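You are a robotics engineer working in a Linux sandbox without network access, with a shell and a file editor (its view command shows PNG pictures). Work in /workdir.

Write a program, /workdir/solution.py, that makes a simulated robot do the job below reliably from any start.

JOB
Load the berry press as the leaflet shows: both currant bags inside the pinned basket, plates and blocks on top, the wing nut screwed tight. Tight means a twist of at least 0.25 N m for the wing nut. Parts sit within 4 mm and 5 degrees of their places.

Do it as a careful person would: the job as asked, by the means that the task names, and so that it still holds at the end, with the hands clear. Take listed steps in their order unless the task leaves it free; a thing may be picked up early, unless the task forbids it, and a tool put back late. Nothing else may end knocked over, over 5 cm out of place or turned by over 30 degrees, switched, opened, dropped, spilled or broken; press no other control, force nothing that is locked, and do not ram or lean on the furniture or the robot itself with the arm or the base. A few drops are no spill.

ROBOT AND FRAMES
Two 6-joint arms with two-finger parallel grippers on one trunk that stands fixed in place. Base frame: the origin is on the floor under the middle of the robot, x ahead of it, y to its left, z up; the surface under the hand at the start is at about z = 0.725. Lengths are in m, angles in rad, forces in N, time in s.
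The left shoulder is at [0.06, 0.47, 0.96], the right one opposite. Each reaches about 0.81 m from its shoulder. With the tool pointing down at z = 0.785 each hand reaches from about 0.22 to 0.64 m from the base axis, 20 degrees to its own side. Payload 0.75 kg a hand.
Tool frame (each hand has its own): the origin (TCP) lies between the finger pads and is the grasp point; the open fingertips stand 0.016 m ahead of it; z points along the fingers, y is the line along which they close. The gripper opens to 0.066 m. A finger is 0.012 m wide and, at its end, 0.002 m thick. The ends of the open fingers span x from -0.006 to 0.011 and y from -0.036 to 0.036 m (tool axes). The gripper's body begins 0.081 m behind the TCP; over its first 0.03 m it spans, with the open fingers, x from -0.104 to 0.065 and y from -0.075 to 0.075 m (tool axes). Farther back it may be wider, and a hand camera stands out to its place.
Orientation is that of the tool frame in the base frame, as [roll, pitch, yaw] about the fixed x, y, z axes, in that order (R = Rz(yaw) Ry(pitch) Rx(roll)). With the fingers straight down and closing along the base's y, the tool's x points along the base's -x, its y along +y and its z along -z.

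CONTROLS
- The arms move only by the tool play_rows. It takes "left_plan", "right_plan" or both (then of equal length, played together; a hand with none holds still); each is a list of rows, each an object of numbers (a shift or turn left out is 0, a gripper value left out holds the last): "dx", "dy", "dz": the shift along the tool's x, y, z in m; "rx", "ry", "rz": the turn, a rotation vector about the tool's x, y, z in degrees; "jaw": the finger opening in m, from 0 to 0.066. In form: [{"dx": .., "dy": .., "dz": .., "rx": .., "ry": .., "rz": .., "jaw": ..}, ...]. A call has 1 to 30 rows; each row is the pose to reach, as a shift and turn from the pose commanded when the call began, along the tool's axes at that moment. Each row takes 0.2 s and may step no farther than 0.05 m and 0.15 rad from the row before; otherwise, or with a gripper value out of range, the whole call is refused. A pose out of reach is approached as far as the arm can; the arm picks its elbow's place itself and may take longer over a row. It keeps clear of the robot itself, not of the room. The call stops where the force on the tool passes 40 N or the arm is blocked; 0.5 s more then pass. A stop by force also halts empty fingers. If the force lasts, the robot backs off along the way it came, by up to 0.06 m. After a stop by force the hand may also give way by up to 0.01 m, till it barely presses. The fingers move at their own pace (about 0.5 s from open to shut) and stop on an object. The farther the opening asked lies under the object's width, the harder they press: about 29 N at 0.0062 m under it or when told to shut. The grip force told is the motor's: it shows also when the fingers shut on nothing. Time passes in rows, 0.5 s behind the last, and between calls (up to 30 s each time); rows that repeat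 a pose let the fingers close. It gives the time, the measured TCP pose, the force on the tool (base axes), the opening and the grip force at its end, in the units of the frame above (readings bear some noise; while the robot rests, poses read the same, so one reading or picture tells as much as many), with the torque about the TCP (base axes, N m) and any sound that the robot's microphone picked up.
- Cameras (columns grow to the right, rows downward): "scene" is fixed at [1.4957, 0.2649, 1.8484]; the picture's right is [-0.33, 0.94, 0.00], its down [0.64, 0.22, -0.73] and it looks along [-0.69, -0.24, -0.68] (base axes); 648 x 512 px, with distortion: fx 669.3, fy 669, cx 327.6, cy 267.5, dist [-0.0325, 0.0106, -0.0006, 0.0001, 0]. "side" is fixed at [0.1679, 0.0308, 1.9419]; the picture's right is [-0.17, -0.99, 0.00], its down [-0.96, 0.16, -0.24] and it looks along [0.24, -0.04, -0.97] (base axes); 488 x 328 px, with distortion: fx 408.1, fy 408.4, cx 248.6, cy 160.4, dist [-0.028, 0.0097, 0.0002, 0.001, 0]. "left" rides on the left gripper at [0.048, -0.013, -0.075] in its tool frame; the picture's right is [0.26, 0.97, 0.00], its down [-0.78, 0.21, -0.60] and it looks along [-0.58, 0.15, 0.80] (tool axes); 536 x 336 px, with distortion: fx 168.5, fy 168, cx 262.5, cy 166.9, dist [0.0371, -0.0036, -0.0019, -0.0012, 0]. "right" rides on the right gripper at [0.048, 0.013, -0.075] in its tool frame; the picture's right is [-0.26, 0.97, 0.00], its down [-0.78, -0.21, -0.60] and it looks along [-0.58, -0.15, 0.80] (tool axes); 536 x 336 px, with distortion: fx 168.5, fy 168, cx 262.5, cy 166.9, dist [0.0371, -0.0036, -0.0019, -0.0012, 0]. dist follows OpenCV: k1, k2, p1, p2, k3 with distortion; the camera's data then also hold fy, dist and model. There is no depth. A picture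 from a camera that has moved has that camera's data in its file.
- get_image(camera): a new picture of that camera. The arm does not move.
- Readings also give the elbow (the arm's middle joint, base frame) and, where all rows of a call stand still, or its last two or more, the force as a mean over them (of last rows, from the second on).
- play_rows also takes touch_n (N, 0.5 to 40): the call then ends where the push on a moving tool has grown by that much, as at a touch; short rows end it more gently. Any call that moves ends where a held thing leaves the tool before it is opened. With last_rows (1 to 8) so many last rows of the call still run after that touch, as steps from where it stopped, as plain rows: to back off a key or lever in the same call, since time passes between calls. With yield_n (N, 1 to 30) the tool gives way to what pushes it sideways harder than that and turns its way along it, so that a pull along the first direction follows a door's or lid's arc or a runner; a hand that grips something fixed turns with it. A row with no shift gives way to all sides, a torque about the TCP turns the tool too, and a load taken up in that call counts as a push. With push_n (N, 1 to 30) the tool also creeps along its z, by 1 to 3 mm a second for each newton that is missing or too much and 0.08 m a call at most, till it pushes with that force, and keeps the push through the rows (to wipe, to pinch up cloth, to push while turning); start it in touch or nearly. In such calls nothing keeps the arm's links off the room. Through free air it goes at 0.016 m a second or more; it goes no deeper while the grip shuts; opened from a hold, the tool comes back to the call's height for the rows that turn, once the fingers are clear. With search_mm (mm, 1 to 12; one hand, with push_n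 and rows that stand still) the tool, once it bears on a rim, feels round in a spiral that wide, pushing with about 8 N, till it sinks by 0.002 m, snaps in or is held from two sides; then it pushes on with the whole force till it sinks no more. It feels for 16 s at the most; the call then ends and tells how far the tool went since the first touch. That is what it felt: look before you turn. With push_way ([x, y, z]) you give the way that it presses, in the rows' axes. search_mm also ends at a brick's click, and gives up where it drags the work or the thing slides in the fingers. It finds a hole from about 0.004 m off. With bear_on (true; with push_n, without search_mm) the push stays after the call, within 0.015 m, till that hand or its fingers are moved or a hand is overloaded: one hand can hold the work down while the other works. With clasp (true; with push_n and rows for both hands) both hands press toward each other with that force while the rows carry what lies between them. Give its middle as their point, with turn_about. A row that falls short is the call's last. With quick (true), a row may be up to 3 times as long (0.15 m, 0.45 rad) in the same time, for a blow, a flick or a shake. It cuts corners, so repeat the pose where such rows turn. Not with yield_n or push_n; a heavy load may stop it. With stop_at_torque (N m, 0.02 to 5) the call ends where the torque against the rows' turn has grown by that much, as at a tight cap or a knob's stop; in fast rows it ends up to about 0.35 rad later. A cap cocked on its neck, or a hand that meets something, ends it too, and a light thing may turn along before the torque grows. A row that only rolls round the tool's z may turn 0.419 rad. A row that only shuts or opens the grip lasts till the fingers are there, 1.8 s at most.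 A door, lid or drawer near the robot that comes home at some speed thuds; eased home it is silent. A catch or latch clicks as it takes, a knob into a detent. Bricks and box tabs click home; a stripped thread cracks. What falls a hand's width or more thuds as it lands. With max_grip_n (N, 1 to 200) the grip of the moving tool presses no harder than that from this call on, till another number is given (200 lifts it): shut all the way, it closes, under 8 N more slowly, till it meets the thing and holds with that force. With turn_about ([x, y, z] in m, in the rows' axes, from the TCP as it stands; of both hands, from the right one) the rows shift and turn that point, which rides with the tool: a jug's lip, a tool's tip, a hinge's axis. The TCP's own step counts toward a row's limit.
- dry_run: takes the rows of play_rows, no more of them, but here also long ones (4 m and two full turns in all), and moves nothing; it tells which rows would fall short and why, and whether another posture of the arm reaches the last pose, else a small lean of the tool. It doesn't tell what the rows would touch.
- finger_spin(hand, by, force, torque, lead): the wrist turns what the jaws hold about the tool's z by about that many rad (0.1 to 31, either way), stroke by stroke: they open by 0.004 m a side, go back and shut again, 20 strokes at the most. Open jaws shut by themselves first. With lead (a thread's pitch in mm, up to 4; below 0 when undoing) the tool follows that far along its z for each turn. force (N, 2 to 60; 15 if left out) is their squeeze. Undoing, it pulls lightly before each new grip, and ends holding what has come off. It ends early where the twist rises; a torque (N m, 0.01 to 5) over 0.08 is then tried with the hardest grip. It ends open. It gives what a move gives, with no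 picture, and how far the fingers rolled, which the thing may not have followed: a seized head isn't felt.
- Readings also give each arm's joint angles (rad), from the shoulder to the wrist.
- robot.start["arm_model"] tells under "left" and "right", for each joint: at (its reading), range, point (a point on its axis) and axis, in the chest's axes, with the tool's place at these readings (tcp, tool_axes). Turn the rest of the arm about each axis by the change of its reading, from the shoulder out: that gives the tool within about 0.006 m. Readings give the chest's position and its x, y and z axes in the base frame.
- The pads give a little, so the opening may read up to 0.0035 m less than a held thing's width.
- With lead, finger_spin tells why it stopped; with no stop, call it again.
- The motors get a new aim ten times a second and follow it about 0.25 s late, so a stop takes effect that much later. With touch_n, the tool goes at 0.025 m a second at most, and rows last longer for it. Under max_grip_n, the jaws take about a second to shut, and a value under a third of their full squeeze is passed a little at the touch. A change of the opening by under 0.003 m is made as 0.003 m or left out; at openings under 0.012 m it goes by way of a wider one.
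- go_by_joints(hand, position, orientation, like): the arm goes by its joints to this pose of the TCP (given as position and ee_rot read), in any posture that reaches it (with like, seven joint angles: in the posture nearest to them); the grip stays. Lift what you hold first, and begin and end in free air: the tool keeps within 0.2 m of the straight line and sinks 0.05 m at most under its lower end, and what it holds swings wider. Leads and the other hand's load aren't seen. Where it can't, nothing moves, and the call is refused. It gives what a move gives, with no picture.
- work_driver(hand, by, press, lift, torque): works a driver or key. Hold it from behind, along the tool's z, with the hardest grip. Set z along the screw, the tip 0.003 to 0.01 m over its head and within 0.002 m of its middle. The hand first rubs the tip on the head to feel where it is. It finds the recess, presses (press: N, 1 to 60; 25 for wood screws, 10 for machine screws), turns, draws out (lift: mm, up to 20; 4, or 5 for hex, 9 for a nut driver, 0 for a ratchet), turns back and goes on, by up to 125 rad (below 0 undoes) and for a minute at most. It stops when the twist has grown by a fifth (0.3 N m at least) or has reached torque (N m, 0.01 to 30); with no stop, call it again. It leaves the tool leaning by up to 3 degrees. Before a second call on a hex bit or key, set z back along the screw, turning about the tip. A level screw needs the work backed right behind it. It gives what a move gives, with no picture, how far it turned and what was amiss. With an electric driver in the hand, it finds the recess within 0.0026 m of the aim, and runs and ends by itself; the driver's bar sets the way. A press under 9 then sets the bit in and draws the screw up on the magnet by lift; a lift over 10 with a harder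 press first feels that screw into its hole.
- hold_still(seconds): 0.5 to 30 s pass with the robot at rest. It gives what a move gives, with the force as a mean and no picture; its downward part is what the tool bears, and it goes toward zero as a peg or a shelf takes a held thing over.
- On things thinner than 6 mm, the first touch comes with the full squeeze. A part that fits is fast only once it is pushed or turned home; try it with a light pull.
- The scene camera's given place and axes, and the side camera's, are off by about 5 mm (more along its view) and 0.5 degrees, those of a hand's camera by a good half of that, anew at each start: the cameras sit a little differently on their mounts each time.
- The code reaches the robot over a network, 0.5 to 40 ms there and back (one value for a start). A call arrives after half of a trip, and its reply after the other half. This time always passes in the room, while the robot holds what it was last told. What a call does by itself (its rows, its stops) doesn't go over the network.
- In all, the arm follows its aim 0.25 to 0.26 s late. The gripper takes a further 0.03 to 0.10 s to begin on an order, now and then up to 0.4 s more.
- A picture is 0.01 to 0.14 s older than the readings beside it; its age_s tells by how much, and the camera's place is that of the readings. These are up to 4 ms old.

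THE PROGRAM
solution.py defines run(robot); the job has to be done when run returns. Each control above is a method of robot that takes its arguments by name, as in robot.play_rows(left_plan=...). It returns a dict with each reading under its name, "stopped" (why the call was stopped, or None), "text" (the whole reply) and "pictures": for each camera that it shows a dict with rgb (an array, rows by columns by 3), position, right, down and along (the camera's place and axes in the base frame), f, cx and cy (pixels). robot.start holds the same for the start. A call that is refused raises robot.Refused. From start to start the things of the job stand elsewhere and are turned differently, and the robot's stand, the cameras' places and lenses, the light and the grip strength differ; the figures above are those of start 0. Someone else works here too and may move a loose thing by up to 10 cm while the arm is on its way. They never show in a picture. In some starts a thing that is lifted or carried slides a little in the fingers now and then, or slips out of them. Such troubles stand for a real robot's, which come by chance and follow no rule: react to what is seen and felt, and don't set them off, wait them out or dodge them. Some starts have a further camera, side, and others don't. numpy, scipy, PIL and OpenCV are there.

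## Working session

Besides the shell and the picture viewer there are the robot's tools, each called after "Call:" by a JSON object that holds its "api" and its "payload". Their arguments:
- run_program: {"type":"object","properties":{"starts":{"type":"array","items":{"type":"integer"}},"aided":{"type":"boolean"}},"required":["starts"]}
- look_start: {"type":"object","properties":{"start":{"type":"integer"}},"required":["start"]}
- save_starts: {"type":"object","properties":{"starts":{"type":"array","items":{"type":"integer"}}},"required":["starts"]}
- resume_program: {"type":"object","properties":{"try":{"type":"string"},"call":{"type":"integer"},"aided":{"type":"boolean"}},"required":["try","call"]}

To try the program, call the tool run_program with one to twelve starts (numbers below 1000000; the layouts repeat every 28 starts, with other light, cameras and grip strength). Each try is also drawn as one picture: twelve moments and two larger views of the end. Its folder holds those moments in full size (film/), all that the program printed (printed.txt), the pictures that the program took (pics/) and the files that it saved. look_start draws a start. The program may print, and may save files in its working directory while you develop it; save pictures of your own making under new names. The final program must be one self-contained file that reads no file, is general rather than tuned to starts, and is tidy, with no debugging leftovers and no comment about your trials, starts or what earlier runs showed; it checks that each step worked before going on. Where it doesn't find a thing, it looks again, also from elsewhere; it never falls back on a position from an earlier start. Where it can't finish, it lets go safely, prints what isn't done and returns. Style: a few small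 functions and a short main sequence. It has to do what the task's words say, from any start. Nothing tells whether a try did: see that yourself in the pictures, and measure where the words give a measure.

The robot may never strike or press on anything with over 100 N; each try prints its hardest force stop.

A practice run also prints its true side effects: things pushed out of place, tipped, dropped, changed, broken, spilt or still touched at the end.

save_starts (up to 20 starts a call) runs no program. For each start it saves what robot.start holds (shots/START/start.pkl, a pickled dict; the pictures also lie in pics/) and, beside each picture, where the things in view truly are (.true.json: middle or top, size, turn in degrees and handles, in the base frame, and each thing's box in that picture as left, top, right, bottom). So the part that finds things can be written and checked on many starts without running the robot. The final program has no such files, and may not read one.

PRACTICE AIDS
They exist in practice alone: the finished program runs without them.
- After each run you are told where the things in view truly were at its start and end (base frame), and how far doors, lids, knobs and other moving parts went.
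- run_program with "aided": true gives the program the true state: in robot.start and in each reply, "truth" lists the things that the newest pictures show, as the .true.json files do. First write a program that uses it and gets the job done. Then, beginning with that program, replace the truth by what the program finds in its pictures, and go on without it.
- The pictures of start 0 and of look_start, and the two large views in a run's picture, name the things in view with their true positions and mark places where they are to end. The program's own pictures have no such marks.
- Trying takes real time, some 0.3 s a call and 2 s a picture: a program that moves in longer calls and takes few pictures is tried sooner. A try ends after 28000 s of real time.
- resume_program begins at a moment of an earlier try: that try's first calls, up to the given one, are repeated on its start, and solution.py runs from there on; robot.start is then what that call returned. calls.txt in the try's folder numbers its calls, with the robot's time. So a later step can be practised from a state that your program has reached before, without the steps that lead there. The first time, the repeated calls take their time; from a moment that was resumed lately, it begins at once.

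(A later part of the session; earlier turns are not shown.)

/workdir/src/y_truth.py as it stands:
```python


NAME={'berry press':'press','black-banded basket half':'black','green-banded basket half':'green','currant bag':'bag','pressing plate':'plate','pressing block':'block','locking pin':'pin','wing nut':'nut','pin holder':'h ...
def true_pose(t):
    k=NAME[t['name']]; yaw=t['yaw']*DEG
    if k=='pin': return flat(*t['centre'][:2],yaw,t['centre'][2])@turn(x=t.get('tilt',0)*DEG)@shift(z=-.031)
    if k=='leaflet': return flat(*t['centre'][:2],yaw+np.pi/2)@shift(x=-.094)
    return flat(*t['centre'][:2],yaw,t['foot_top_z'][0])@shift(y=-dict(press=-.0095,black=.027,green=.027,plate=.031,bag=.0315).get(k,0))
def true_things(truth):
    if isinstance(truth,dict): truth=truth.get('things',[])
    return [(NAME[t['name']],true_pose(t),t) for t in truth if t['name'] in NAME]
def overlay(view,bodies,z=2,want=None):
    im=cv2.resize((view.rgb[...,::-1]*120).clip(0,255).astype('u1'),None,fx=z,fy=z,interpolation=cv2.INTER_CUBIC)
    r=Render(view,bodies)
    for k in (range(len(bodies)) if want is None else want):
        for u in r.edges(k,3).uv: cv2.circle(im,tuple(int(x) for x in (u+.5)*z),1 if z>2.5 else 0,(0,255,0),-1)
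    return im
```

```bash
cd /workdir; ls; wc -l src/*.py; cat mk.sh; cat src/a_geom.py src/b_shapes.py
```

```text
__pycache__
dev
explib.py
lg.py
mk.sh
mont.py
pics
runs
shots
solution.py
src
start0
top.py
tr.py
v
   78 src/a_geom.py
  122 src/b_shapes.py
  262 src/c_vision.py
  284 src/d_world.py
  150 src/e_arm.py
   89 src/f_plan.py
  114 src/g_grasp.py
  142 src/h_move.py
  147 src/i_job.py
   11 src/k_run.py
   19 src/t_ctl.py
   10 src/t_survey.py
   17 src/y_truth.py
   70 src/z_dbg.py
 1515 total
#!/bin/bash
# mk.sh [state.pkl] [extra.py]: development build
cd /workdir; cat src/[a-k]_*.py src/y_truth.py src/z_dbg.py > solution.py
[ -n "$1" ] && echo "RESUME='/workdir/$1'" >> solution.py
[ -n "$2" ] && cat $2 >> solution.py
python -m py_compile solution.py
"""Loads the berry press: bags, basket halves, pins, plates, blocks, wing nut.

The hand cameras fit edge models of the parts, which also corrects the arms' readings.
Each part is then carried to its place under visual control, and checked there.
"""
from collections import namedtuple
from copy import copy
from functools import partial
from itertools import groupby, product
from operator import attrgetter

import cv2
import numpy as np
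from numpy.linalg import inv, norm
from scipy.linalg import block_diag
from scipy.spatial import cKDTree
from scipy.spatial.transform import Rotation

TABLE = 0.725
MM = 0.001
DEG = np.pi / 180
DOWN = np.diag([-1.0, 1.0, -1.0, 1.0])
OPEN = 0.066


class Trouble(Exception):
    """A step did not work out."""


# ---------------------------------------------------------------- poses

def pose(position=(0, 0, 0), rotation=None):
    T = np.eye(4)
    T[:3, 3] = position
    if rotation is not None:
        T[:3, :3] = rotation
    return T


def rot(vector):
    return cv2.Rodrigues(np.array(vector, float))[0]


def shift(x=0.0, y=0.0, z=0.0):
    return pose((x, y, z))


def turn(x=0.0, y=0.0, z=0.0):
    return pose(rotation=rot((x, y, z)))


def flat(x, y, yaw, z=TABLE):
    return shift(x, y, z) @ turn(z=yaw)


def heading(T):
    return np.arctan2(T[1, 0], T[0, 0])


def apply(T, points):
    return points @ np.swapaxes(T[..., :3, :3], -1, -2) + T[..., None, :3, 3]


def nudge(T, step):
    """Shifts poses by step[:3] and turns them about their origin by step[3:], in base axes."""
    T = T.copy()
    T[..., :3, :3] = rot(step[3:]) @ T[..., :3, :3]
    T[..., :3, 3] += step[:3]
    return T


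def gap(A, B):
    """The nudge that takes B to A."""
    return np.r_[A[:3, 3] - B[:3, 3], Rotation.from_matrix(A[:3, :3] @ B[:3, :3].T).as_rotvec()]


def spread(length, angle):
    return np.r_[np.broadcast_to(length, 3) * MM, np.broadcast_to(angle, 3) * DEG]


# ---------------------------------------------------------------- shapes (mm, as lists of quads)

# Colours of faces that look up, with the table as 1.
COLOURS = dict(table=(1, 1, 1), red=(1.25, .52, .5), steel=(1.4, 1.35, 1.35), wood=(1.5, 1.17, .8),
               dark=(.9, .66, .55), oak=(1.27, .94, .65), brass=(1.5, 1.12, .55), black=(.5, .48, .49),
               green=(.72, 1.15, .8), bag=(1.4, .98, 1.12), paper=(1.65, 1.6, 1.55), finger=(.4, .38, .36),
               hole=(.1, .1, .1))
MATERIALS = list(COLOURS)


def loft(rings, closed=True):
    rings = np.array(rings, float)
    ahead = np.roll(rings, -1, 1)
    quads = np.stack([rings[:-1], ahead[:-1], ahead[1:], rings[1:]], 2)
    return (quads if closed else quads[:, :-1]).reshape(-1, 4, 3)


def lathe(profile, count=16, arc=None):
    a = np.linspace(*arc, count) if arc else np.linspace(0, 2 * np.pi, count, endpoint=False)
    return loft([np.c_[r * np.cos(a), r * np.sin(a), z + 0 * a] for r, z in profile], not arc)


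def tube(inner, outer, bottom, top, *rest):
    return lathe([(inner, bottom), (outer, bottom), (outer, top), (inner, top), (inner, bottom)], *rest)


def segment(radius, chord, levels):
    """A D-shaped prism; levels are (scale, height) pairs."""
    edge = np.arcsin(chord / radius)
    a = np.linspace(edge, np.pi - edge, 25)
    outline = radius * np.c_[np.cos(a), np.sin(a)]
    middle = outline.mean(0)
    levels = [(0, levels[0][1]), *levels, (0, levels[-1][1])]
    return loft([np.c_[middle + (outline - middle) * scale, z + 0 * a] for scale, z in levels])


def box(x0, x1, y0, y1, z0, z1):
    low, high = [np.array([(x0, y0, z), (x1, y0, z), (x1, y1, z), (x0, y1, z)]) for z in (z0, z1)]
    return np.concatenate([loft([low, high]), [low[::-1], high]])


def around(quads, degrees):
    return np.concatenate([quads @ rot((0, 0, a * DEG)).T for a in degrees])


class Mesh:
    """Coloured quads, with their edges and a cloud of surface points."""

    def __init__(self, **parts):
        self.quads = np.concatenate([q for quads in parts.values() for q in quads]) * MM
        self.material = np.concatenate([[MATERIALS.index(m)] * len(q) for m in parts for q in parts[m]])
        q = self.quads
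        normal = np.cross(q[:, 2] - q[:, 0], q[:, 3] - q[:, 1])
        self.normal = normal / (norm(normal, axis=1)[:, None] + 1e-15)
        corners, edges = np.round(q * 1e5 + .01).astype(int), {}
        for face in np.flatnonzero(norm(normal, axis=1) > 1e-12):
            for k in range(4):
                a, b = sorted([tuple(corners[face, k]), tuple(corners[face, (k + 1) % 4])])
                if a != b:
                    edges.setdefault((self.material[face], a, b), [face, k, face])[2] = face
        face, k, other = np.array(list(edges.values())).T
        fold = np.where(face == other, 0, (self.normal[face] * self.normal[other]).sum(1))
        keep = fold < .9999
        self.faces, self.crease = np.c_[face, other][keep], fold[keep] < .8
        self.tails, self.heads = q[face, k][keep], q[face, (k + 1) % 4][keep]
        self.cloud, self.skin = self.cover(q), self.cover(q, 2 * MM)
        main = self.cover(q[self.material == self.material[0]])
        self.middle, self.bulk = main.mean(0), norm(main.std(0))
        self.radius = norm(self.cloud - self.middle, axis=1).max()

    @staticmethod
    def cover(quads, spacing=4 * MM):
        points = []
        for a, b, c, d in quads:
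            s = np.linspace(0, 1, 2 + int(max(norm(b - a), norm(c - d)) / spacing))[:, None, None]
            t = np.linspace(0, 1, 2 + int(max(norm(d - a), norm(c - b)) / spacing))[:, None]
            points.append(((a + (b - a) * s) * (1 - t) + (d + (c - d) * s) * t).reshape(-1, 3))
        points = np.concatenate(points)
        return points[np.unique(np.round(points / spacing), axis=0, return_index=True)[1]]


def basket_half(colour, eye):
    boards = [around(box(57, 63.2, -5.55, 5.55, 0, 100), np.linspace(13.9, 166.1, 11)),
              box(48.2, 64.9, 2, 6.2, 0, 99.9), box(-64.9, -48.2, 2, 6.2, 0, 99.9)]
    bands = [tube(63.7, 65.3, z, z + 13, 25, (.03, np.pi - .03)) for z in (12, eye)]
    eyes = around(tube(3.8, 8.5, eye + .3, eye + 12) + [77, 0, 0], (0, 180))
    return Mesh(wood=boards, **{colour: bands + [eyes]})


# Sections of a finger along the tool's z: z, x from, x to, thickness.
FINGER = np.array([(-68, -8, 24, 18.5), (-57.3, -18, 35.5, 18.5), (-53.2, -19.2, 32.4, 18.5),
                   (-39, -15.6, 20.5, 22.2), (-15, -9.6, 15.7, 12.1), (16, -1.7, 8.7, 1.2)])


def finger(side):
    rings = [[(a, .24 + (16 - z) * .043, z), (b, .24 + (16 - z) * .043, z), (b, .24 + t, z), (a, .24 + t, z)]
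             for z, a, b, t in [*FINGER, (16, 3, 3, 0)]]
    return Mesh(finger=[(loft(rings) * [1, side, 1])[:, ::side]])


FINGERS = {side: finger(side) for side in (1, -1)}
SHAPES = dict(
    press=Mesh(red=[lathe([(0, 28.3), (98.2, 28.3), (99.6, 47.8), (96.3, 47.8), (94, 33.6), (0, 33.6)], 60),
                    around(box(67.5, 75, -6.9, 6.9, 33.6, 42.7), range(30, 360, 60)),
                    box(-44.3, 44.3, -6.7, 6.7, 33.6, 41.6), box(-66.9, 66.9, -1.2, 1.2, 33.6, 40.1),
                    tube(0, 5.7, 97, 119) @ rot((np.pi / 2, 0, 0)).T + [0, 0, 33]],
               steel=[tube(0, 5.7, 33.6, 175)]),
    black=basket_half("black", 72),
    green=basket_half("green", 86),
    bag=Mesh(bag=[segment(54, 9, [(.92, 0), (.99, 7.7), (.968, 57.7), (.953, 65.9), (.948, 67.9)])]),
    plate=Mesh(wood=[segment(55.2, 7.3, [(1, 0), (1, 11.3)]), box(-37.8, 37.8, 22, 35.7, 11.3, 27.6),
                     *[box(a, b, 22, 35.7, 27.6, 33.4) for a, b in ((-37.8, -33.1), (-8.8, 8.8), (33.1, 37.8))]]),
    holder=Mesh(oak=[box(-45, 45, -25, 25, 0, 34)]),
    block=Mesh(dark=[box(-11, 11, -40, 40, 0, 23.8)]),
    nut=Mesh(black=[lathe([(0, 0), (27.1, 0), (27.1, 6.2), (16.8, 11), (14.8, 37.5), (13.4, 39.3), (6.2, 39.3)], 32),
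                    around(box(13.4, 44.5, -4.1, 4.1, 21.3, 35.6), (0, 180))],
             hole=[lathe([(6.2, 39.3), (6.2, 5), (0, 5)])]),
    pin=Mesh(brass=[lathe([(0, 40.3), (7.8, 40.3), (7.8, 60.2), (5.9, 62), (0, 62)])],
             steel=[lathe([(0, 0), (1, 0), (3, 8.9), (3, 40.3)], 12)]),
    leaflet=Mesh(paper=[box(-2, 2, -210, 210, 0, 325) @ rot((0, 35 * DEG, 0)).T]))
```

```bash
cd /workdir; cat src/c_vision.py
```

```text
# ---------------------------------------------------------------- pictures

def tint(rgb):
    """Brightness and two colour axes, on which shade counts for little."""
    return np.log(np.asarray(rgb, "f4") + .08) @ np.float32([[.2, .9, .5], [.2, -.9, .5], [.2, 0, -1]])


def painted(colour, up):
    return tint(colour * (.62 + .38 * np.clip(up, -.4, 1))[..., None])


def pick(image, uv):
    """Interpolated pixel values at an array of picture positions."""
    where = uv.reshape(len(uv), -1, 2).astype("f4")
    return cv2.remap(image, where, None, cv2.INTER_LINEAR, borderMode=cv2.BORDER_REPLICATE).reshape(*uv.shape[:-1], -1)


def lookup(image, uv):
    """The pixel values nearest to a list of picture positions."""
    u, v = np.rint(uv).clip(0, np.array(image.shape[::-1]) - 1).astype(int).T
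    return image[v, u]


def table_grid(cell, height=0.0):
    x, y = np.meshgrid(np.arange(.17, .88, cell), np.arange(-.66, .66, cell), indexing="ij")
    return np.stack([x, y, 0 * x + TABLE + height], -1)


class View:
    """An undistorted picture, scaled to the table's grey. T is the camera's pose."""

    def __init__(self, picture, grey):
        self.K = np.array([[picture["f"], 0, picture["cx"]], [0, picture["fy"], picture["cy"]], [0, 0, 1]])
        axes = np.c_[picture["right"], picture["down"], picture["along"]]
        self.T = pose(picture["position"], Rotation.from_matrix(axes).as_matrix())
        rgb, inside = [cv2.undistort(image, self.K, np.array(picture["dist"]))
                       for image in (picture["rgb"], np.full(picture["rgb"].shape[:2], 255, "u1"))]
        self.valid = cv2.erode((inside > 254).astype("u1"), np.ones((5, 5)), borderValue=0) > 0
        uv = self.project(table_grid(.01)[8:42, 15:-15].reshape(-1, 3))
        uv = uv[((uv > 15) & (uv < [rgb.shape[1] - 15, .45 * rgb.shape[0]])).all(1)].astype(int)
        table = rgb[uv[:, 1], uv[:, 0]].astype("f4")
        table = table[(np.ptp(table, axis=1) < .2 * table.mean(1)) & (table.mean(1) > .4 * grey.mean())]
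        self.grey = np.median(table, 0) if len(table) > 60 else grey
        self.rgb = cv2.GaussianBlur(rgb / self.grey, (0, 0), .7)
        self.tint = tint(self.rgb)
        self.soft = cv2.GaussianBlur(self.tint, (0, 0), 2)

    def pixels(self, points):
        """Picture positions of points in the camera's frame."""
        return points[..., :2] / np.maximum(points[..., 2:], 1e-4) * self.K[[0, 1], [0, 1]] + self.K[:2, 2]

    def project(self, points):
        return self.pixels(apply(inv(self.T), points))

    def raster(self, quads):
        """For each pixel the nearest quad's number (from 1) and its inverse depth."""
        height, width = self.valid.shape
        uv = self.pixels(quads)
        normal = np.cross(quads[:, 2] - quads[:, 0], quads[:, 3] - quads[:, 1])
        offset = (normal * quads[:, 0]).sum(1)

        def spans(start, end, limit):
            start, end = np.ceil([start, end]).clip(0, limit).astype(int)
            count = np.maximum(end - start, 0)
            return count, np.arange(count.sum()) - np.repeat(np.cumsum(count) - count - start, count)

        facing = (offset < 0) & (quads[..., 2].min(1) > .004)
        count, y = spans(uv[..., 1].min(1), uv[..., 1].max(1) * facing, height)
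        face = np.repeat(np.arange(len(quads)), count)
        a, b = uv[face], np.roll(uv[face], -1, 1)
        t = (y[:, None] - a[..., 1]) / (b[..., 1] - a[..., 1] + 1e-9)
        cut, hit = a[..., 0] + t * (b[..., 0] - a[..., 0]), (t >= 0) & (t <= 1)
        count, x = spans(np.where(hit, cut, 1e9).min(1), np.where(hit, cut, -1).max(1), width)
        plane = normal[face] / offset[face, None] @ inv(self.K)
        near = np.repeat(plane[:, 0], count) * x + np.repeat(plane[:, 1] * y + plane[:, 2], count)
        buffer = np.zeros(height * width, np.int64)
        np.maximum.at(buffer, np.repeat(y * width, count) + x,
                      (near * 1e6).astype(np.int64) << 16 | np.repeat(face + 1, count))
        buffer = buffer.reshape(height, width)
        return buffer & 0xffff, (buffer >> 16).astype("f4") * 1e-6

    def window(self, centre, radius):
        """The part of the view round a point of the room."""
        part = copy(self)
        size = int(radius * self.K[0, 0] * 1.5 / max(apply(inv(self.T), centre[None])[0, 2], .03)) + 12
        u, v = self.project(centre[None])[0].clip(0, self.valid.shape[::-1]).astype(int)
        left, top = max(u - size, 0), max(v - size, 0)
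        for layer in ("valid", "rgb", "tint", "soft"):
            setattr(part, layer, getattr(self, layer)[top:v + size, left:u + size].copy())
        part.valid[[0, -1]] = part.valid[:, [0, -1]] = False
        part.K = self.K - [[0, 0, left], [0, 0, top], [0, 0, 0]]
        return part


class Render:
    """What a view should show of bodies, given as (mesh, pose) pairs."""

    def __init__(self, view, bodies):
        self.view, self.bodies = view, bodies
        self.face, self.near = view.raster(np.concatenate([apply(inv(view.T) @ T, m.quads) for m, T in bodies]))
        material = np.concatenate([[0]] + [m.material for m, _ in bodies])
        up = np.concatenate([[1]] + [m.normal @ T[2, :3] for m, T in bodies])
        self.colour = painted(np.array(list(COLOURS.values()))[material], up)
        self.body = np.repeat(np.arange(-1, len(bodies)), [1] + [len(m.quads) for m, _ in bodies])
        fingers = (material == MATERIALS.index("finger"))[self.face].astype("u1")
        self.free = view.valid & (cv2.dilate(fingers, np.ones((9, 9))) == 0)
        self.far = cv2.erode(self.near, np.ones((3, 3)))

    def edges(self, index, spacing=4):
        """Points on a body's visible edges, with their normals and the expected step in tint."""
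        view, (mesh, T) = self.view, self.bodies[index]
        M = inv(view.T) @ T
        front = (((inv(M)[:3, 3] - mesh.quads[:, 0]) * mesh.normal).sum(1) > 0)[mesh.faces]
        a, b = apply(M, mesh.tails), apply(M, mesh.heads)
        shown = np.flatnonzero(((front[:, 0] != front[:, 1]) | mesh.crease & front[:, 0])
                               & (a[:, 2] > .01) & (b[:, 2] > .01))
        run = view.pixels(b[shown]) - view.pixels(a[shown])
        length = norm(run, axis=1).clip(1e-6, 600)
        ends = np.r_[0, np.cumsum(length)]
        along = np.arange(spacing / 2, ends[-1], spacing)
        k = np.searchsorted(ends, along) - 1
        t, edge = ((along - ends[k]) / length[k])[:, None], shown[k]
        points = mesh.tails[edge] + t * (mesh.heads - mesh.tails)[edge]
        local = apply(M, points)
        uv, normal = view.pixels(local), run[k][:, ::-1] * [1, -1] / norm(run[k], axis=1)[:, None].clip(1e-6)
        step = self.colour[lookup(self.face, uv + 1.3 * normal)] - self.colour[lookup(self.face, uv - 1.3 * normal)]
        free = view.valid if mesh in FINGERS.values() else self.free
        ok = lookup(free, uv) & (lookup(self.far, uv) * (local[:, 2] - .0015) < 1) & (norm(step, axis=1) > .08)
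        return Edges(view, points[ok], uv[ok], normal[ok], step[ok])

    def shown(self, index):
        """The share of a body that lies in the picture and is not hidden by others."""
        mesh, T = self.bodies[index]
        uv = self.view.project(apply(T, mesh.cloud[::3]))
        return (lookup(self.free, uv) & np.isin(self.body[lookup(self.face, uv)], (-1, index))).mean()

    def likeness(self, index):
        """How well the picture's colours agree with a body's, from 0 to 1."""
        mask = (self.body[self.face] == index) & self.free
        miss = self.view.tint[mask] - self.colour[self.face[mask]]
        return np.exp(-(miss ** 2).sum(1) / .12).sum() / (mask.sum() + 1)

    def gain(self, index):
        """How many pixels a body explains better than the bare table does."""
        mask = (self.body[self.face] == index) & self.free
        body, table = [np.exp(-((self.view.tint[mask] - colour) ** 2).sum(1) / .06).sum()
                       for colour in (self.colour[self.face[mask]], self.colour[0])]
        return body - table

    def search(self, indices, scatter, pivot, tries=400):
        """The nudge of these bodies about a pivot that best lays their outlines on the picture's."""
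        view, edges = self.view, [self.edges(k) for k in indices]
        if sum(len(e.uv) for e in edges) < LEAST_EDGES:
            return np.zeros(6)
        points = np.concatenate([apply(self.bodies[k][1], e.points) for k, e in zip(indices, edges)])
        uv, across = np.concatenate([e.uv for e in edges]), 3 * np.concatenate([e.normal for e in edges])
        drawn = cv2.GaussianBlur(self.colour[self.face], (0, 0), 2)
        step = pick(drawn, uv + across) - pick(drawn, uv - across)
        weight = (step ** 2).sum(1) + 1e-6
        random = np.random.default_rng(0)
        k = random.choice(len(points), min(tries // 3, 200), p=weight / weight.sum())
        points, across, step, weight = points[k] - pivot, across[k], step[k], weight[k]
        best, free = np.zeros((1, 6)), self.free.astype("f4")
        for scale in (1, .4, .2, .1):
            z = np.r_[best, best[random.integers(len(best), size=tries)] + scale * random.normal(size=(tries, 6))]
            turns = Rotation.from_rotvec(z[:, 3:] * scatter[3:]).as_matrix()
            uv = view.project(points @ turns.transpose(0, 2, 1) + (z[:, :3] * scatter[:3] + pivot)[:, None])
            seen, found = pick(free, uv)[..., 0], pick(view.soft, uv + across) - pick(view.soft, uv - across)
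            match = (2 * (found * step).sum(2) / ((found ** 2).sum(2) + weight)).clip(0) ** 2
            score = (match * seen + .15 * (1 - seen)).mean(1) - .002 * (z ** 2).sum(1)
            best = z[np.argsort(-score)[:int(2 + 25 * scale)]]
        return best[0] * scatter


class Edges:
    """Model edge points, and the edges of the picture that lie across them."""

    def __init__(self, view, points, uv, normal, step):
        self.view, self.points, self.uv, self.normal, self.step = view, points, uv, normal, step

    def scan(self, reach):
        offsets = np.arange(-reach - 2, reach + 3.)
        line = self.uv[:, None] + offsets[:, None] * self.normal[:, None]
        aside = 1.3 * self.normal[:, None, ::-1] * [1, -1]

        def slope(image):
            profile = (pick(image, line) + pick(image, line + aside) + pick(image, line - aside)) / 3
            return profile[:, 2:] - profile[:, :-2]

        size, g = norm(self.step, axis=1)[:, None], slope(self.view.tint)
        r = ((g * self.step[:, None]).sum(2) / size).clip(0) ** 2 / (norm(g, axis=2) + 1e-3)
        peak = r[:, 1:-1]
        self.strength = ((peak >= r[:, :-2]) & (peak > r[:, 2:])) * peak ** 2 / (peak ** 2 + (.3 * size) ** 2 + .0009)
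        g = slope(self.view.rgb)
        a, b, c = [(part * g[:, 1:-1]).sum(2) for part in (g[:, :-2], g[:, 1:-1], g[:, 2:])]
        self.offsets = offsets[2:-2] + (.5 * (c - a) / (2 * b - a - c).clip(1e-6)).clip(-1, 1)
        return self

    def pull(self, T, blur):
        """For the body at T: normal equations for nudging it onto the picture's edges, and the share that fits."""
        view, world = self.view, apply(T, self.points)
        local = apply(inv(view.T), world)
        now = ((view.pixels(local) - self.uv) * self.normal).sum(1)
        weights = self.strength * np.exp(-.5 * ((self.offsets - now[:, None]) / blur) ** 2)
        total = weights.sum(1)
        miss, trust = (weights * self.offsets).sum(1) / (total + 1e-9) - now, total / (total + .15)
        g = self.normal * view.K[[0, 1], [0, 1]] / local[:, 2:]
        g = np.c_[g, -(g * local[:, :2]).sum(1) / local[:, 2]] @ view.T[:3, :3].T
        J = np.c_[g, np.cross(world - T[:3, 3], g)]
        # Errors along one outline are alike, so many points tell little more than some dozens.
        weighted = J.T * trust / (blur ** 2 * (3 + trust.sum() / 25))
        return weighted @ J, weighted @ miss, trust.mean()


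# Rounds of edge fitting: how many pixels to scan, and the blurs to use in turn.
ROUNDS = ((8, (4, 4, 3, 2, 2)), (5, (2, 2, 1.5, 1.5)), (3, (1.2, 1.2, 1, 1)))
LEAST_EDGES = 12


def lever(point, pivot):
    """Turns a nudge about a pivot into the same nudge about another point."""
    A = np.eye(6)
    A[:3, 3:] = np.cross(point - pivot, np.eye(3))
    return A


def fit(view, mesh, start, scatter, others):
    """Fits one body among others to the view. Gives its pose and how good the fit is."""
    T, prior, share = start, np.diag(1 / scatter ** 2), 0
    for reach, blurs in ROUNDS:
        render = Render(view, [(mesh, T)] + others)
        edges = render.edges(0, 3)
        if len(edges.uv) < LEAST_EDGES:
            return T, 0
        edges.scan(reach)
        for blur in blurs:
            H, b, share = edges.pull(T, blur)
            T = nudge(T, np.linalg.solve(H + prior, b - prior @ gap(T, start)))
    return T, share * render.likeness(0) ** .5


def finger_bodies(tool, width):
    return [(mesh, tool @ shift(y=side * width / 2)) for side, mesh in FINGERS.items()]


def camera_mount(view, read, width):
    """The camera's pose in the tool frame, from the fingers' outlines."""
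    view.T = given = inv(read) @ view.T
    bodies, prior = finger_bodies(np.eye(4), width), np.diag(1 / spread(2.5, .25) ** 2)
    for reach, blurs in ((14, (7, 7, 5, 5, 3.5, 3.5)), *ROUNDS):
        render = Render(view, bodies)
        edges = [render.edges(k).scan(reach) for k in (0, 1)]
        for blur in blurs:
            H, b = prior, -prior @ gap(view.T, given)
            for edge, (_, T) in zip(edges, bodies):
                A = -lever(T[:3, 3], view.T[:3, 3])
                part = edge.pull(T, blur)
                H, b = H + A.T @ part[0] @ A, b + A.T @ part[1]
            view.T = nudge(view.T, np.linalg.solve(H, b))
    return view.T
```

```bash
cd /workdir; cat src/d_world.py
```

```text
# ---------------------------------------------------------------- where things are

COUNTS = dict(press=1, leaflet=1, black=1, green=1, bag=2, holder=1, plate=2, block=2, nut=1, pin=2)
WOBBLE = spread(1.5, .4)
ON_TABLE = spread((20, 20, .3), (.2, .2, 15))
GOOD_FIT = dict(press=.42, leaflet=.35, black=.4, green=.4, bag=.45, holder=.5, plate=.45, block=.5, nut=.45, pin=.4)
# Changes of pose that leave a thing looking much the same, to be tried in stages.
STAVES = [[turn(z=k * 15.2 * DEG) for k in range(-2, 3)]]
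LOOKALIKES = dict(press=[[turn(z=a * DEG) for a in angles] for angles in (range(0, 180, 12), range(0, 360, 60))],
                  black=STAVES, green=STAVES, pin=[[np.eye(4), shift(z=.102) @ turn(x=np.pi)]])


def resting(kind, propped=True):
    """The ways in which a thing may rest on the table, with its middle over the origin."""
    mesh = SHAPES[kind]
    poses = []
    for tipped in dict(pin=[turn(x=90 * DEG), turn(x=25 * DEG)][:1 + propped]).get(kind, [np.eye(4)]):
        T = tipped @ pose(-mesh.middle)
        poses.append(shift(z=-min(apply(T, mesh.cloud)[:, 2].min(), T[2, 3])) @ T)
    return poses


Hint = namedtuple("Hint", "weight kind spot")
Find = namedtuple("Find", "score gain kind T whole")


class Thing:
    def __init__(self, kind, slot):
        self.kind, self.mesh, self.slot = kind, SHAPES[kind], slot
        self.T = None
        self.fit, self.clear = None, False
        self.loose = kind != "leaflet"

    @property
    def middle(self):
        return apply(self.T, self.mesh.middle[None])[0]

    def slop(self, view):
        """The covariance of what flaws of the model and of the picture do to one fit."""
        way = self.middle - view.T[:3, 3]
        L = lever(self.T[:3, 3], self.middle)
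        shifts = (way @ way) * (np.outer(way, way) * (.002 / self.mesh.bulk) ** 2 + np.eye(3) * .001 ** 2)
        doubt = block_diag(shifts, np.eye(3) * (.4 * DEG + norm(way) * .002 / self.mesh.bulk) ** 2)
        return L @ doubt @ L.T * dict(bag=6, leaflet=400).get(self.kind, 1)


class World:
    """The poses of all things and the errors of the arms' readings, in one Kalman filter."""

    def __init__(self, robot, arms):
        self.robot, self.arms = robot, arms
        kinds = [kind for kind, count in COUNTS.items() for _ in range(count)]
        self.things = [Thing(kind, slice(24 + 6 * k, 30 + 6 * k)) for k, kind in enumerate(kinds)]
        self.P = np.eye(24 + 6 * len(kinds))
        self.hints, self.placed, self.extent = [], {}, None
        for k, arm in enumerate(arms):
            arm.slot, arm.seen = slice(12 * k, 12 * k + 12), arm.read
            # The joints' offsets nearly cancel at the tool, in the middle of its workspace.
            S = arm.sway(shift(.5, .2 * arm.side, TABLE + .1) @ DOWN)[:3, :6] / (3 * MM)
            self.P[arm.slot, arm.slot] = block_diag(inv(np.eye(6) / (3 * DEG) ** 2 + S.T @ S), np.diag(WOBBLE ** 2))

    def known(self, *kinds):
        return [t for t in self.things if t.T is not None and (not kinds or t.kind in kinds)]

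    def missing(self):
        return [t for t in self.things if t.T is None]

    def loosen(self, node, T, scatter, frame=None):
        """Adds doubt about a pose: scatter holds in the axes and about the origin of frame."""
        frame = pose(T[:3, 3]) if frame is None else frame
        L = lever(T[:3, 3], frame[:3, 3]) @ np.kron(np.eye(2), frame[:3, :3]) * scatter
        self.P[node.slot, node.slot] += L @ L.T

    def put(self, thing, T, scatter, frame=None):
        thing.T = T
        self.P[thing.slot] = self.P[:, thing.slot] = 0
        self.loosen(thing, T, scatter, frame)

    def doubt(self, arm):
        """The covariance of the tool's pose."""
        S = arm.sway(arm.read)
        return S @ self.P[arm.slot, arm.slot] @ S.T

    def bodies(self, arm, things):
        return [(t.mesh, t.T) for t in things] + finger_bodies(arm.true, arm.width)

    def predict(self, arm):
        """Takes the arm's way since its last picture into account."""
        way = gap(arm.read, arm.seen)
        far = min(norm(way[:3]) / .25 + norm(way[3:]) / 1.5, 1.5)
        kept, wobble, A = .96 * np.exp(-far), slice(arm.slot.start + 6, arm.slot.stop), np.eye(len(self.P))
        arm.errors[6:] *= kept
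        A[wobble] *= kept
        if arm.load:
            A[arm.load.slot, arm.load.slot] = np.kron(np.eye(2), rot(way[3:]))
        self.P = A @ self.P @ A.T
        self.P[wobble, wobble] += np.diag(WOBBLE ** 2) * (1 - kept ** 2)
        if arm.load:
            arm.load.T = arm.true @ arm.in_hand
            self.loosen(arm.load, arm.load.T, spread((1, .3, 1), (.7, 2, .7)) * (.3 + far), arm.true)
        for thing in self.known():
            self.loosen(thing, thing.T, spread((.3, .3, .03), (.03, .03, .3)))
        arm.seen = arm.read
        return far

    def correct(self, arm, view, things, step):
        arm.errors += step[arm.slot]
        view.T = arm.true @ arm.mount
        if arm.load:
            arm.load.T = arm.true @ arm.in_hand
        for thing in things:
            thing.T = nudge(thing.T, step[thing.slot])
        if arm.load:
            arm.in_hand = inv(arm.true) @ arm.load.T

    def update(self, arm, view, coarse=False):
        """Lays the known things' edges on the picture, and notes how well each one fits."""
        things, prior = self.known(), inv(self.P)
        view.T = arm.true @ arm.mount
        total, S = np.zeros(len(prior)), arm.sway(arm.read)
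        if coarse:
            render, doubt = Render(view, self.bodies(arm, things)), self.doubt(arm)
            fixed = [k for k, t in enumerate(things) if t is not arm.load]
            step = render.search(fixed, np.sqrt(np.diag(doubt)) + spread(1.5, .2), arm.true[:3, 3], 700)
            total[arm.slot] = -self.P[arm.slot, arm.slot] @ S.T @ np.linalg.solve(doubt, step)
            if arm.load:
                turns = np.sqrt(np.diag(self.P)[arm.load.slot][3:].max()) / DEG
                step = render.search([things.index(arm.load)], spread(1 + turns / 2, 1 + turns), arm.true[:3, 3])
                total[arm.load.slot] = lever(arm.load.T[:3, 3], arm.true[:3, 3]) @ step
            self.correct(arm, view, things, total)
        for reach, blurs in ROUNDS:
            render = Render(view, self.bodies(arm, things))
            edges = {t: render.edges(k) for k, t in enumerate(things)}
            edges = {t: e.scan(reach) for t, e in edges.items() if len(e.uv) >= LEAST_EDGES}
            for blur in blurs:
                H, b, shares = prior.copy(), -prior @ total, {}
                for thing, edge in edges.items():
                    A = np.zeros((6, len(b)))
                    A[:, thing.slot] = np.eye(6)
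                    if thing is not arm.load:
                        A[:, arm.slot] = -lever(thing.T[:3, 3], arm.read[:3, 3]) @ S
                    part, pull, shares[thing] = edge.pull(thing.T, blur)
                    K = A.T @ inv(np.eye(6) + part @ thing.slop(view))
                    H += K @ part @ A
                    b += K @ pull
                step = np.linalg.solve(H, b)
                total += step
                self.correct(arm, view, things, step)
        self.P = inv(H)
        for k, thing in enumerate(things):
            thing.fit = shares[thing] * render.likeness(k) ** .5 if thing in shares else None
            thing.clear = thing in shares and render.shown(k) > .7 and near(view, thing.middle)

    def look(self, arm, anew=()):
        """Takes a picture, brings everything up to date with it, and looks anew for what does not fit."""
        view = arm.picture()
        self.update(arm, view, coarse=self.predict(arm) > .25 or arm.load is not None)
        doubtful = {t: (t.T, t.middle) for t in self.known()
                    if t.loose and t is not arm.load and (t in anew or t.clear and t.fit < .85 * GOOD_FIT[t.kind])}
        for thing in doubtful:
            thing.T = None
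        self.discover(arm, view, [(thing.kind, [T]) for thing, (T, _) in doubtful.items()])
        for thing, (T, spot) in doubtful.items():
            if thing.T is None and (thing.fit or 0) > .7 * GOOD_FIT[thing.kind] and not self.taken(spot):
                thing.T = T
            elif thing.T is None:
                self.hints.append(Hint(2, thing.kind, spot))
        return view

    def taken(self, spot):
        return any(norm((spot - t.middle)[:2]) < .02 for t in self.known())

    def identify(self, arm, view, kind, guesses):
        """The best fit of a thing of this kind, starting from some guesses of its pose."""
        mesh, others = SHAPES[kind], self.bodies(arm, self.known())
        lean = np.sqrt(np.diag(self.doubt(arm))[3:5].max()) / DEG

        def attempt(start):
            part = view.window(apply(start, mesh.middle[None])[0], mesh.radius)
            T, score = fit(part, mesh, start, spread((10, 10, 1 + 2 * lean), (lean, lean, 12)), others)
            render = Render(part, [(mesh, T)] + others)
            whole = render.shown(0) > (.15 if kind == "leaflet" else .7)
            return Find(score, render.gain(0), kind, T, whole)

        best = max(map(attempt, guesses), key=attrgetter("score"), default=Find(0, 0, kind, None, False))
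        for changes in LOOKALIKES.get(kind, ()) if best.score > .15 else ():
            best = max((attempt(best.T @ change) for change in changes), key=attrgetter("score"))
        return best

    def unexplained(self, arm, view):
        """The tint, against the table's, of what no known thing covers; and what the fingers leave free."""
        render = Render(view, self.bodies(arm, self.known()))
        mask = render.free & (cv2.dilate((render.face > 0).astype("u1"), np.ones((3, 3))) == 0)
        return (view.tint - tint((1, 1, 1))) * mask[..., None], render.free

    def candidates(self, arm, view, kind):
        """Groups of poses at which the view may show a thing of this kind that is not known yet."""
        if kind == "leaflet":
            bodies = self.bodies(arm, self.known())
            behind = [flat(p.T[0, 3] + .2, p.T[1, 3], 0) for p in self.known("press")]
            return [[nudge(T, Render(view, [(SHAPES[kind], T)] + bodies).search(
                [0], spread((40, 60, 0), (0, 0, 7)), T[:3, 3], 1000))] for T in behind if near(view, T[:3, 3])]
        contrast, free = self.unexplained(arm, view)
        props = [apply(t.T, t.mesh.cloud)[:, :2] for t in self.known("holder")]
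        return [matches(view, contrast, kind, spot, any(norm(p - spot[:2], axis=1).min() < .02 for p in props))
                for spot in spots(view, contrast, free, kind)]

    def discover(self, arm, view, leads=()):
        """Searches a view for things whose place is not known. What explains most of a spot gets it."""
        kinds = [kind for kind in COUNTS if any(t.kind == kind for t in self.missing())]
        leads = [*leads] + [(kind, guesses) for kind in kinds for guesses in self.candidates(arm, view, kind)]
        finds = [self.identify(arm, view, *lead) for lead in leads]
        claimed, count = [], len(self.known())
        for find in sorted(finds, key=lambda find: -find.gain * find.score):
            wanted = [t for t in self.missing() if t.kind == find.kind]
            if find.score < .6 * GOOD_FIT[find.kind] or not wanted:
                continue
            spot = apply(find.T, SHAPES[find.kind].middle[None])[0]
            if self.taken(spot) or any(norm(spot - other) < .03 for other in claimed):
                continue
            claimed.append(spot)
            if find.whole and find.score > GOOD_FIT[find.kind]:
                self.put(wanted[0], settled(find.kind, find.T), ON_TABLE)
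            else:
                self.hints.append(Hint(find.score / GOOD_FIT[find.kind], find.kind, spot))
        if len(self.known()) > count:
            self.update(arm, view)


def near(view, point):
    """Whether the view looks down on a point steeply enough to tell what lies there."""
    way = point - view.T[:3, 3]
    return norm(way[:2]) < -way[2]


def spots(view, contrast, free, kind):
    """Places, with table round them, whose colour suggests a thing of this kind."""
    mesh, cell = SHAPES[kind], .005
    grid = table_grid(cell, apply(resting(kind)[0], mesh.middle[None])[0, 2])
    colour, plain = np.array(COLOURS[MATERIALS[mesh.material[0]]]), (contrast ** 2).sum(2)
    miss = [((contrast + tint((1, 1, 1)) - painted(colour, np.array(up))) ** 2).sum(2) for up in (0, 1)]
    alike = (np.minimum(*miss) < np.minimum(plain, .1)).astype("f4")
    blur = .45 * mesh.bulk / cell
    blobs = cv2.GaussianBlur(pick(alike, view.project(grid))[..., 0], (0, 0), blur)
    peaks = (blobs == cv2.dilate(blobs, np.ones((2 * int(2 * blur) + 1,) * 2))) & (blobs > .15)
    a, found = np.arange(0, 360, 15) * DEG, []
    for spot in grid[peaks][np.argsort(-blobs[peaks])]:
        ring = view.project(spot + min(mesh.radius + .01, .12) * np.c_[np.cos(a), np.sin(a), 0 * a])
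        shown = lookup(free, ring)
        if near(view, spot) and shown.mean() > .4 and (lookup(plain, ring)[shown] < .1).mean() > (.5 * (kind != "press")):
            found.append(spot)
    return found[:4]


def matches(view, contrast, kind, spot, propped):
    """The three poses of a thing near a spot whose colours best explain the picture."""
    mesh, found = SHAPES[kind], []
    part = view.window(spot, mesh.radius)
    left, top = (view.K - part.K)[:2, 2].round().astype(int)
    seen = contrast[top:, left:][:part.valid.shape[0], :part.valid.shape[1]]
    slack = int(min(seen.shape[:2]) * .2) + 1
    seen = cv2.copyMakeBorder(seen, *[slack] * 4, cv2.BORDER_CONSTANT, value=0)
    for rest in resting(kind, propped):
        for yaw in np.arange(0, dict(press=15, block=180, holder=180, nut=180).get(kind, 360), 15) * DEG:
            T = flat(*spot[:2], yaw) @ rest
            middle = apply(T, mesh.middle[None])[0]
            render = Render(part, [(mesh, T)])
            drawn = (render.colour - render.colour[0])[render.face]
            _, best, _, where = cv2.minMaxLoc(2 * cv2.matchTemplate(seen, drawn, cv2.TM_CCORR) - (drawn ** 2).sum())
            ray = part.T[:3, :3] @ inv(part.K) @ np.r_[part.project(middle[None])[0] + where - slack, 1]
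            found.append((best, pose(part.T[:3, 3] + ray * (middle[2] - part.T[2, 3]) / ray[2] - middle) @ T))
    return [T for best, T in sorted(found, key=lambda match: -match[0])[:3] if best > 0]


def settled(kind, T):
    """The pose of rest on the table that is nearest to T."""
    middle = apply(T, SHAPES[kind].middle[None])[0]
    poses = []
    for rest in resting(kind):
        R = T[:3, :3] @ rest[:3, :3].T
        poses.append(flat(*middle[:2], np.arctan2(R[1, 0] - R[0, 1], R[0, 0] + R[1, 1])) @ rest)
    return min(poses, key=lambda P: norm(gap(P, T)[3:]))
```

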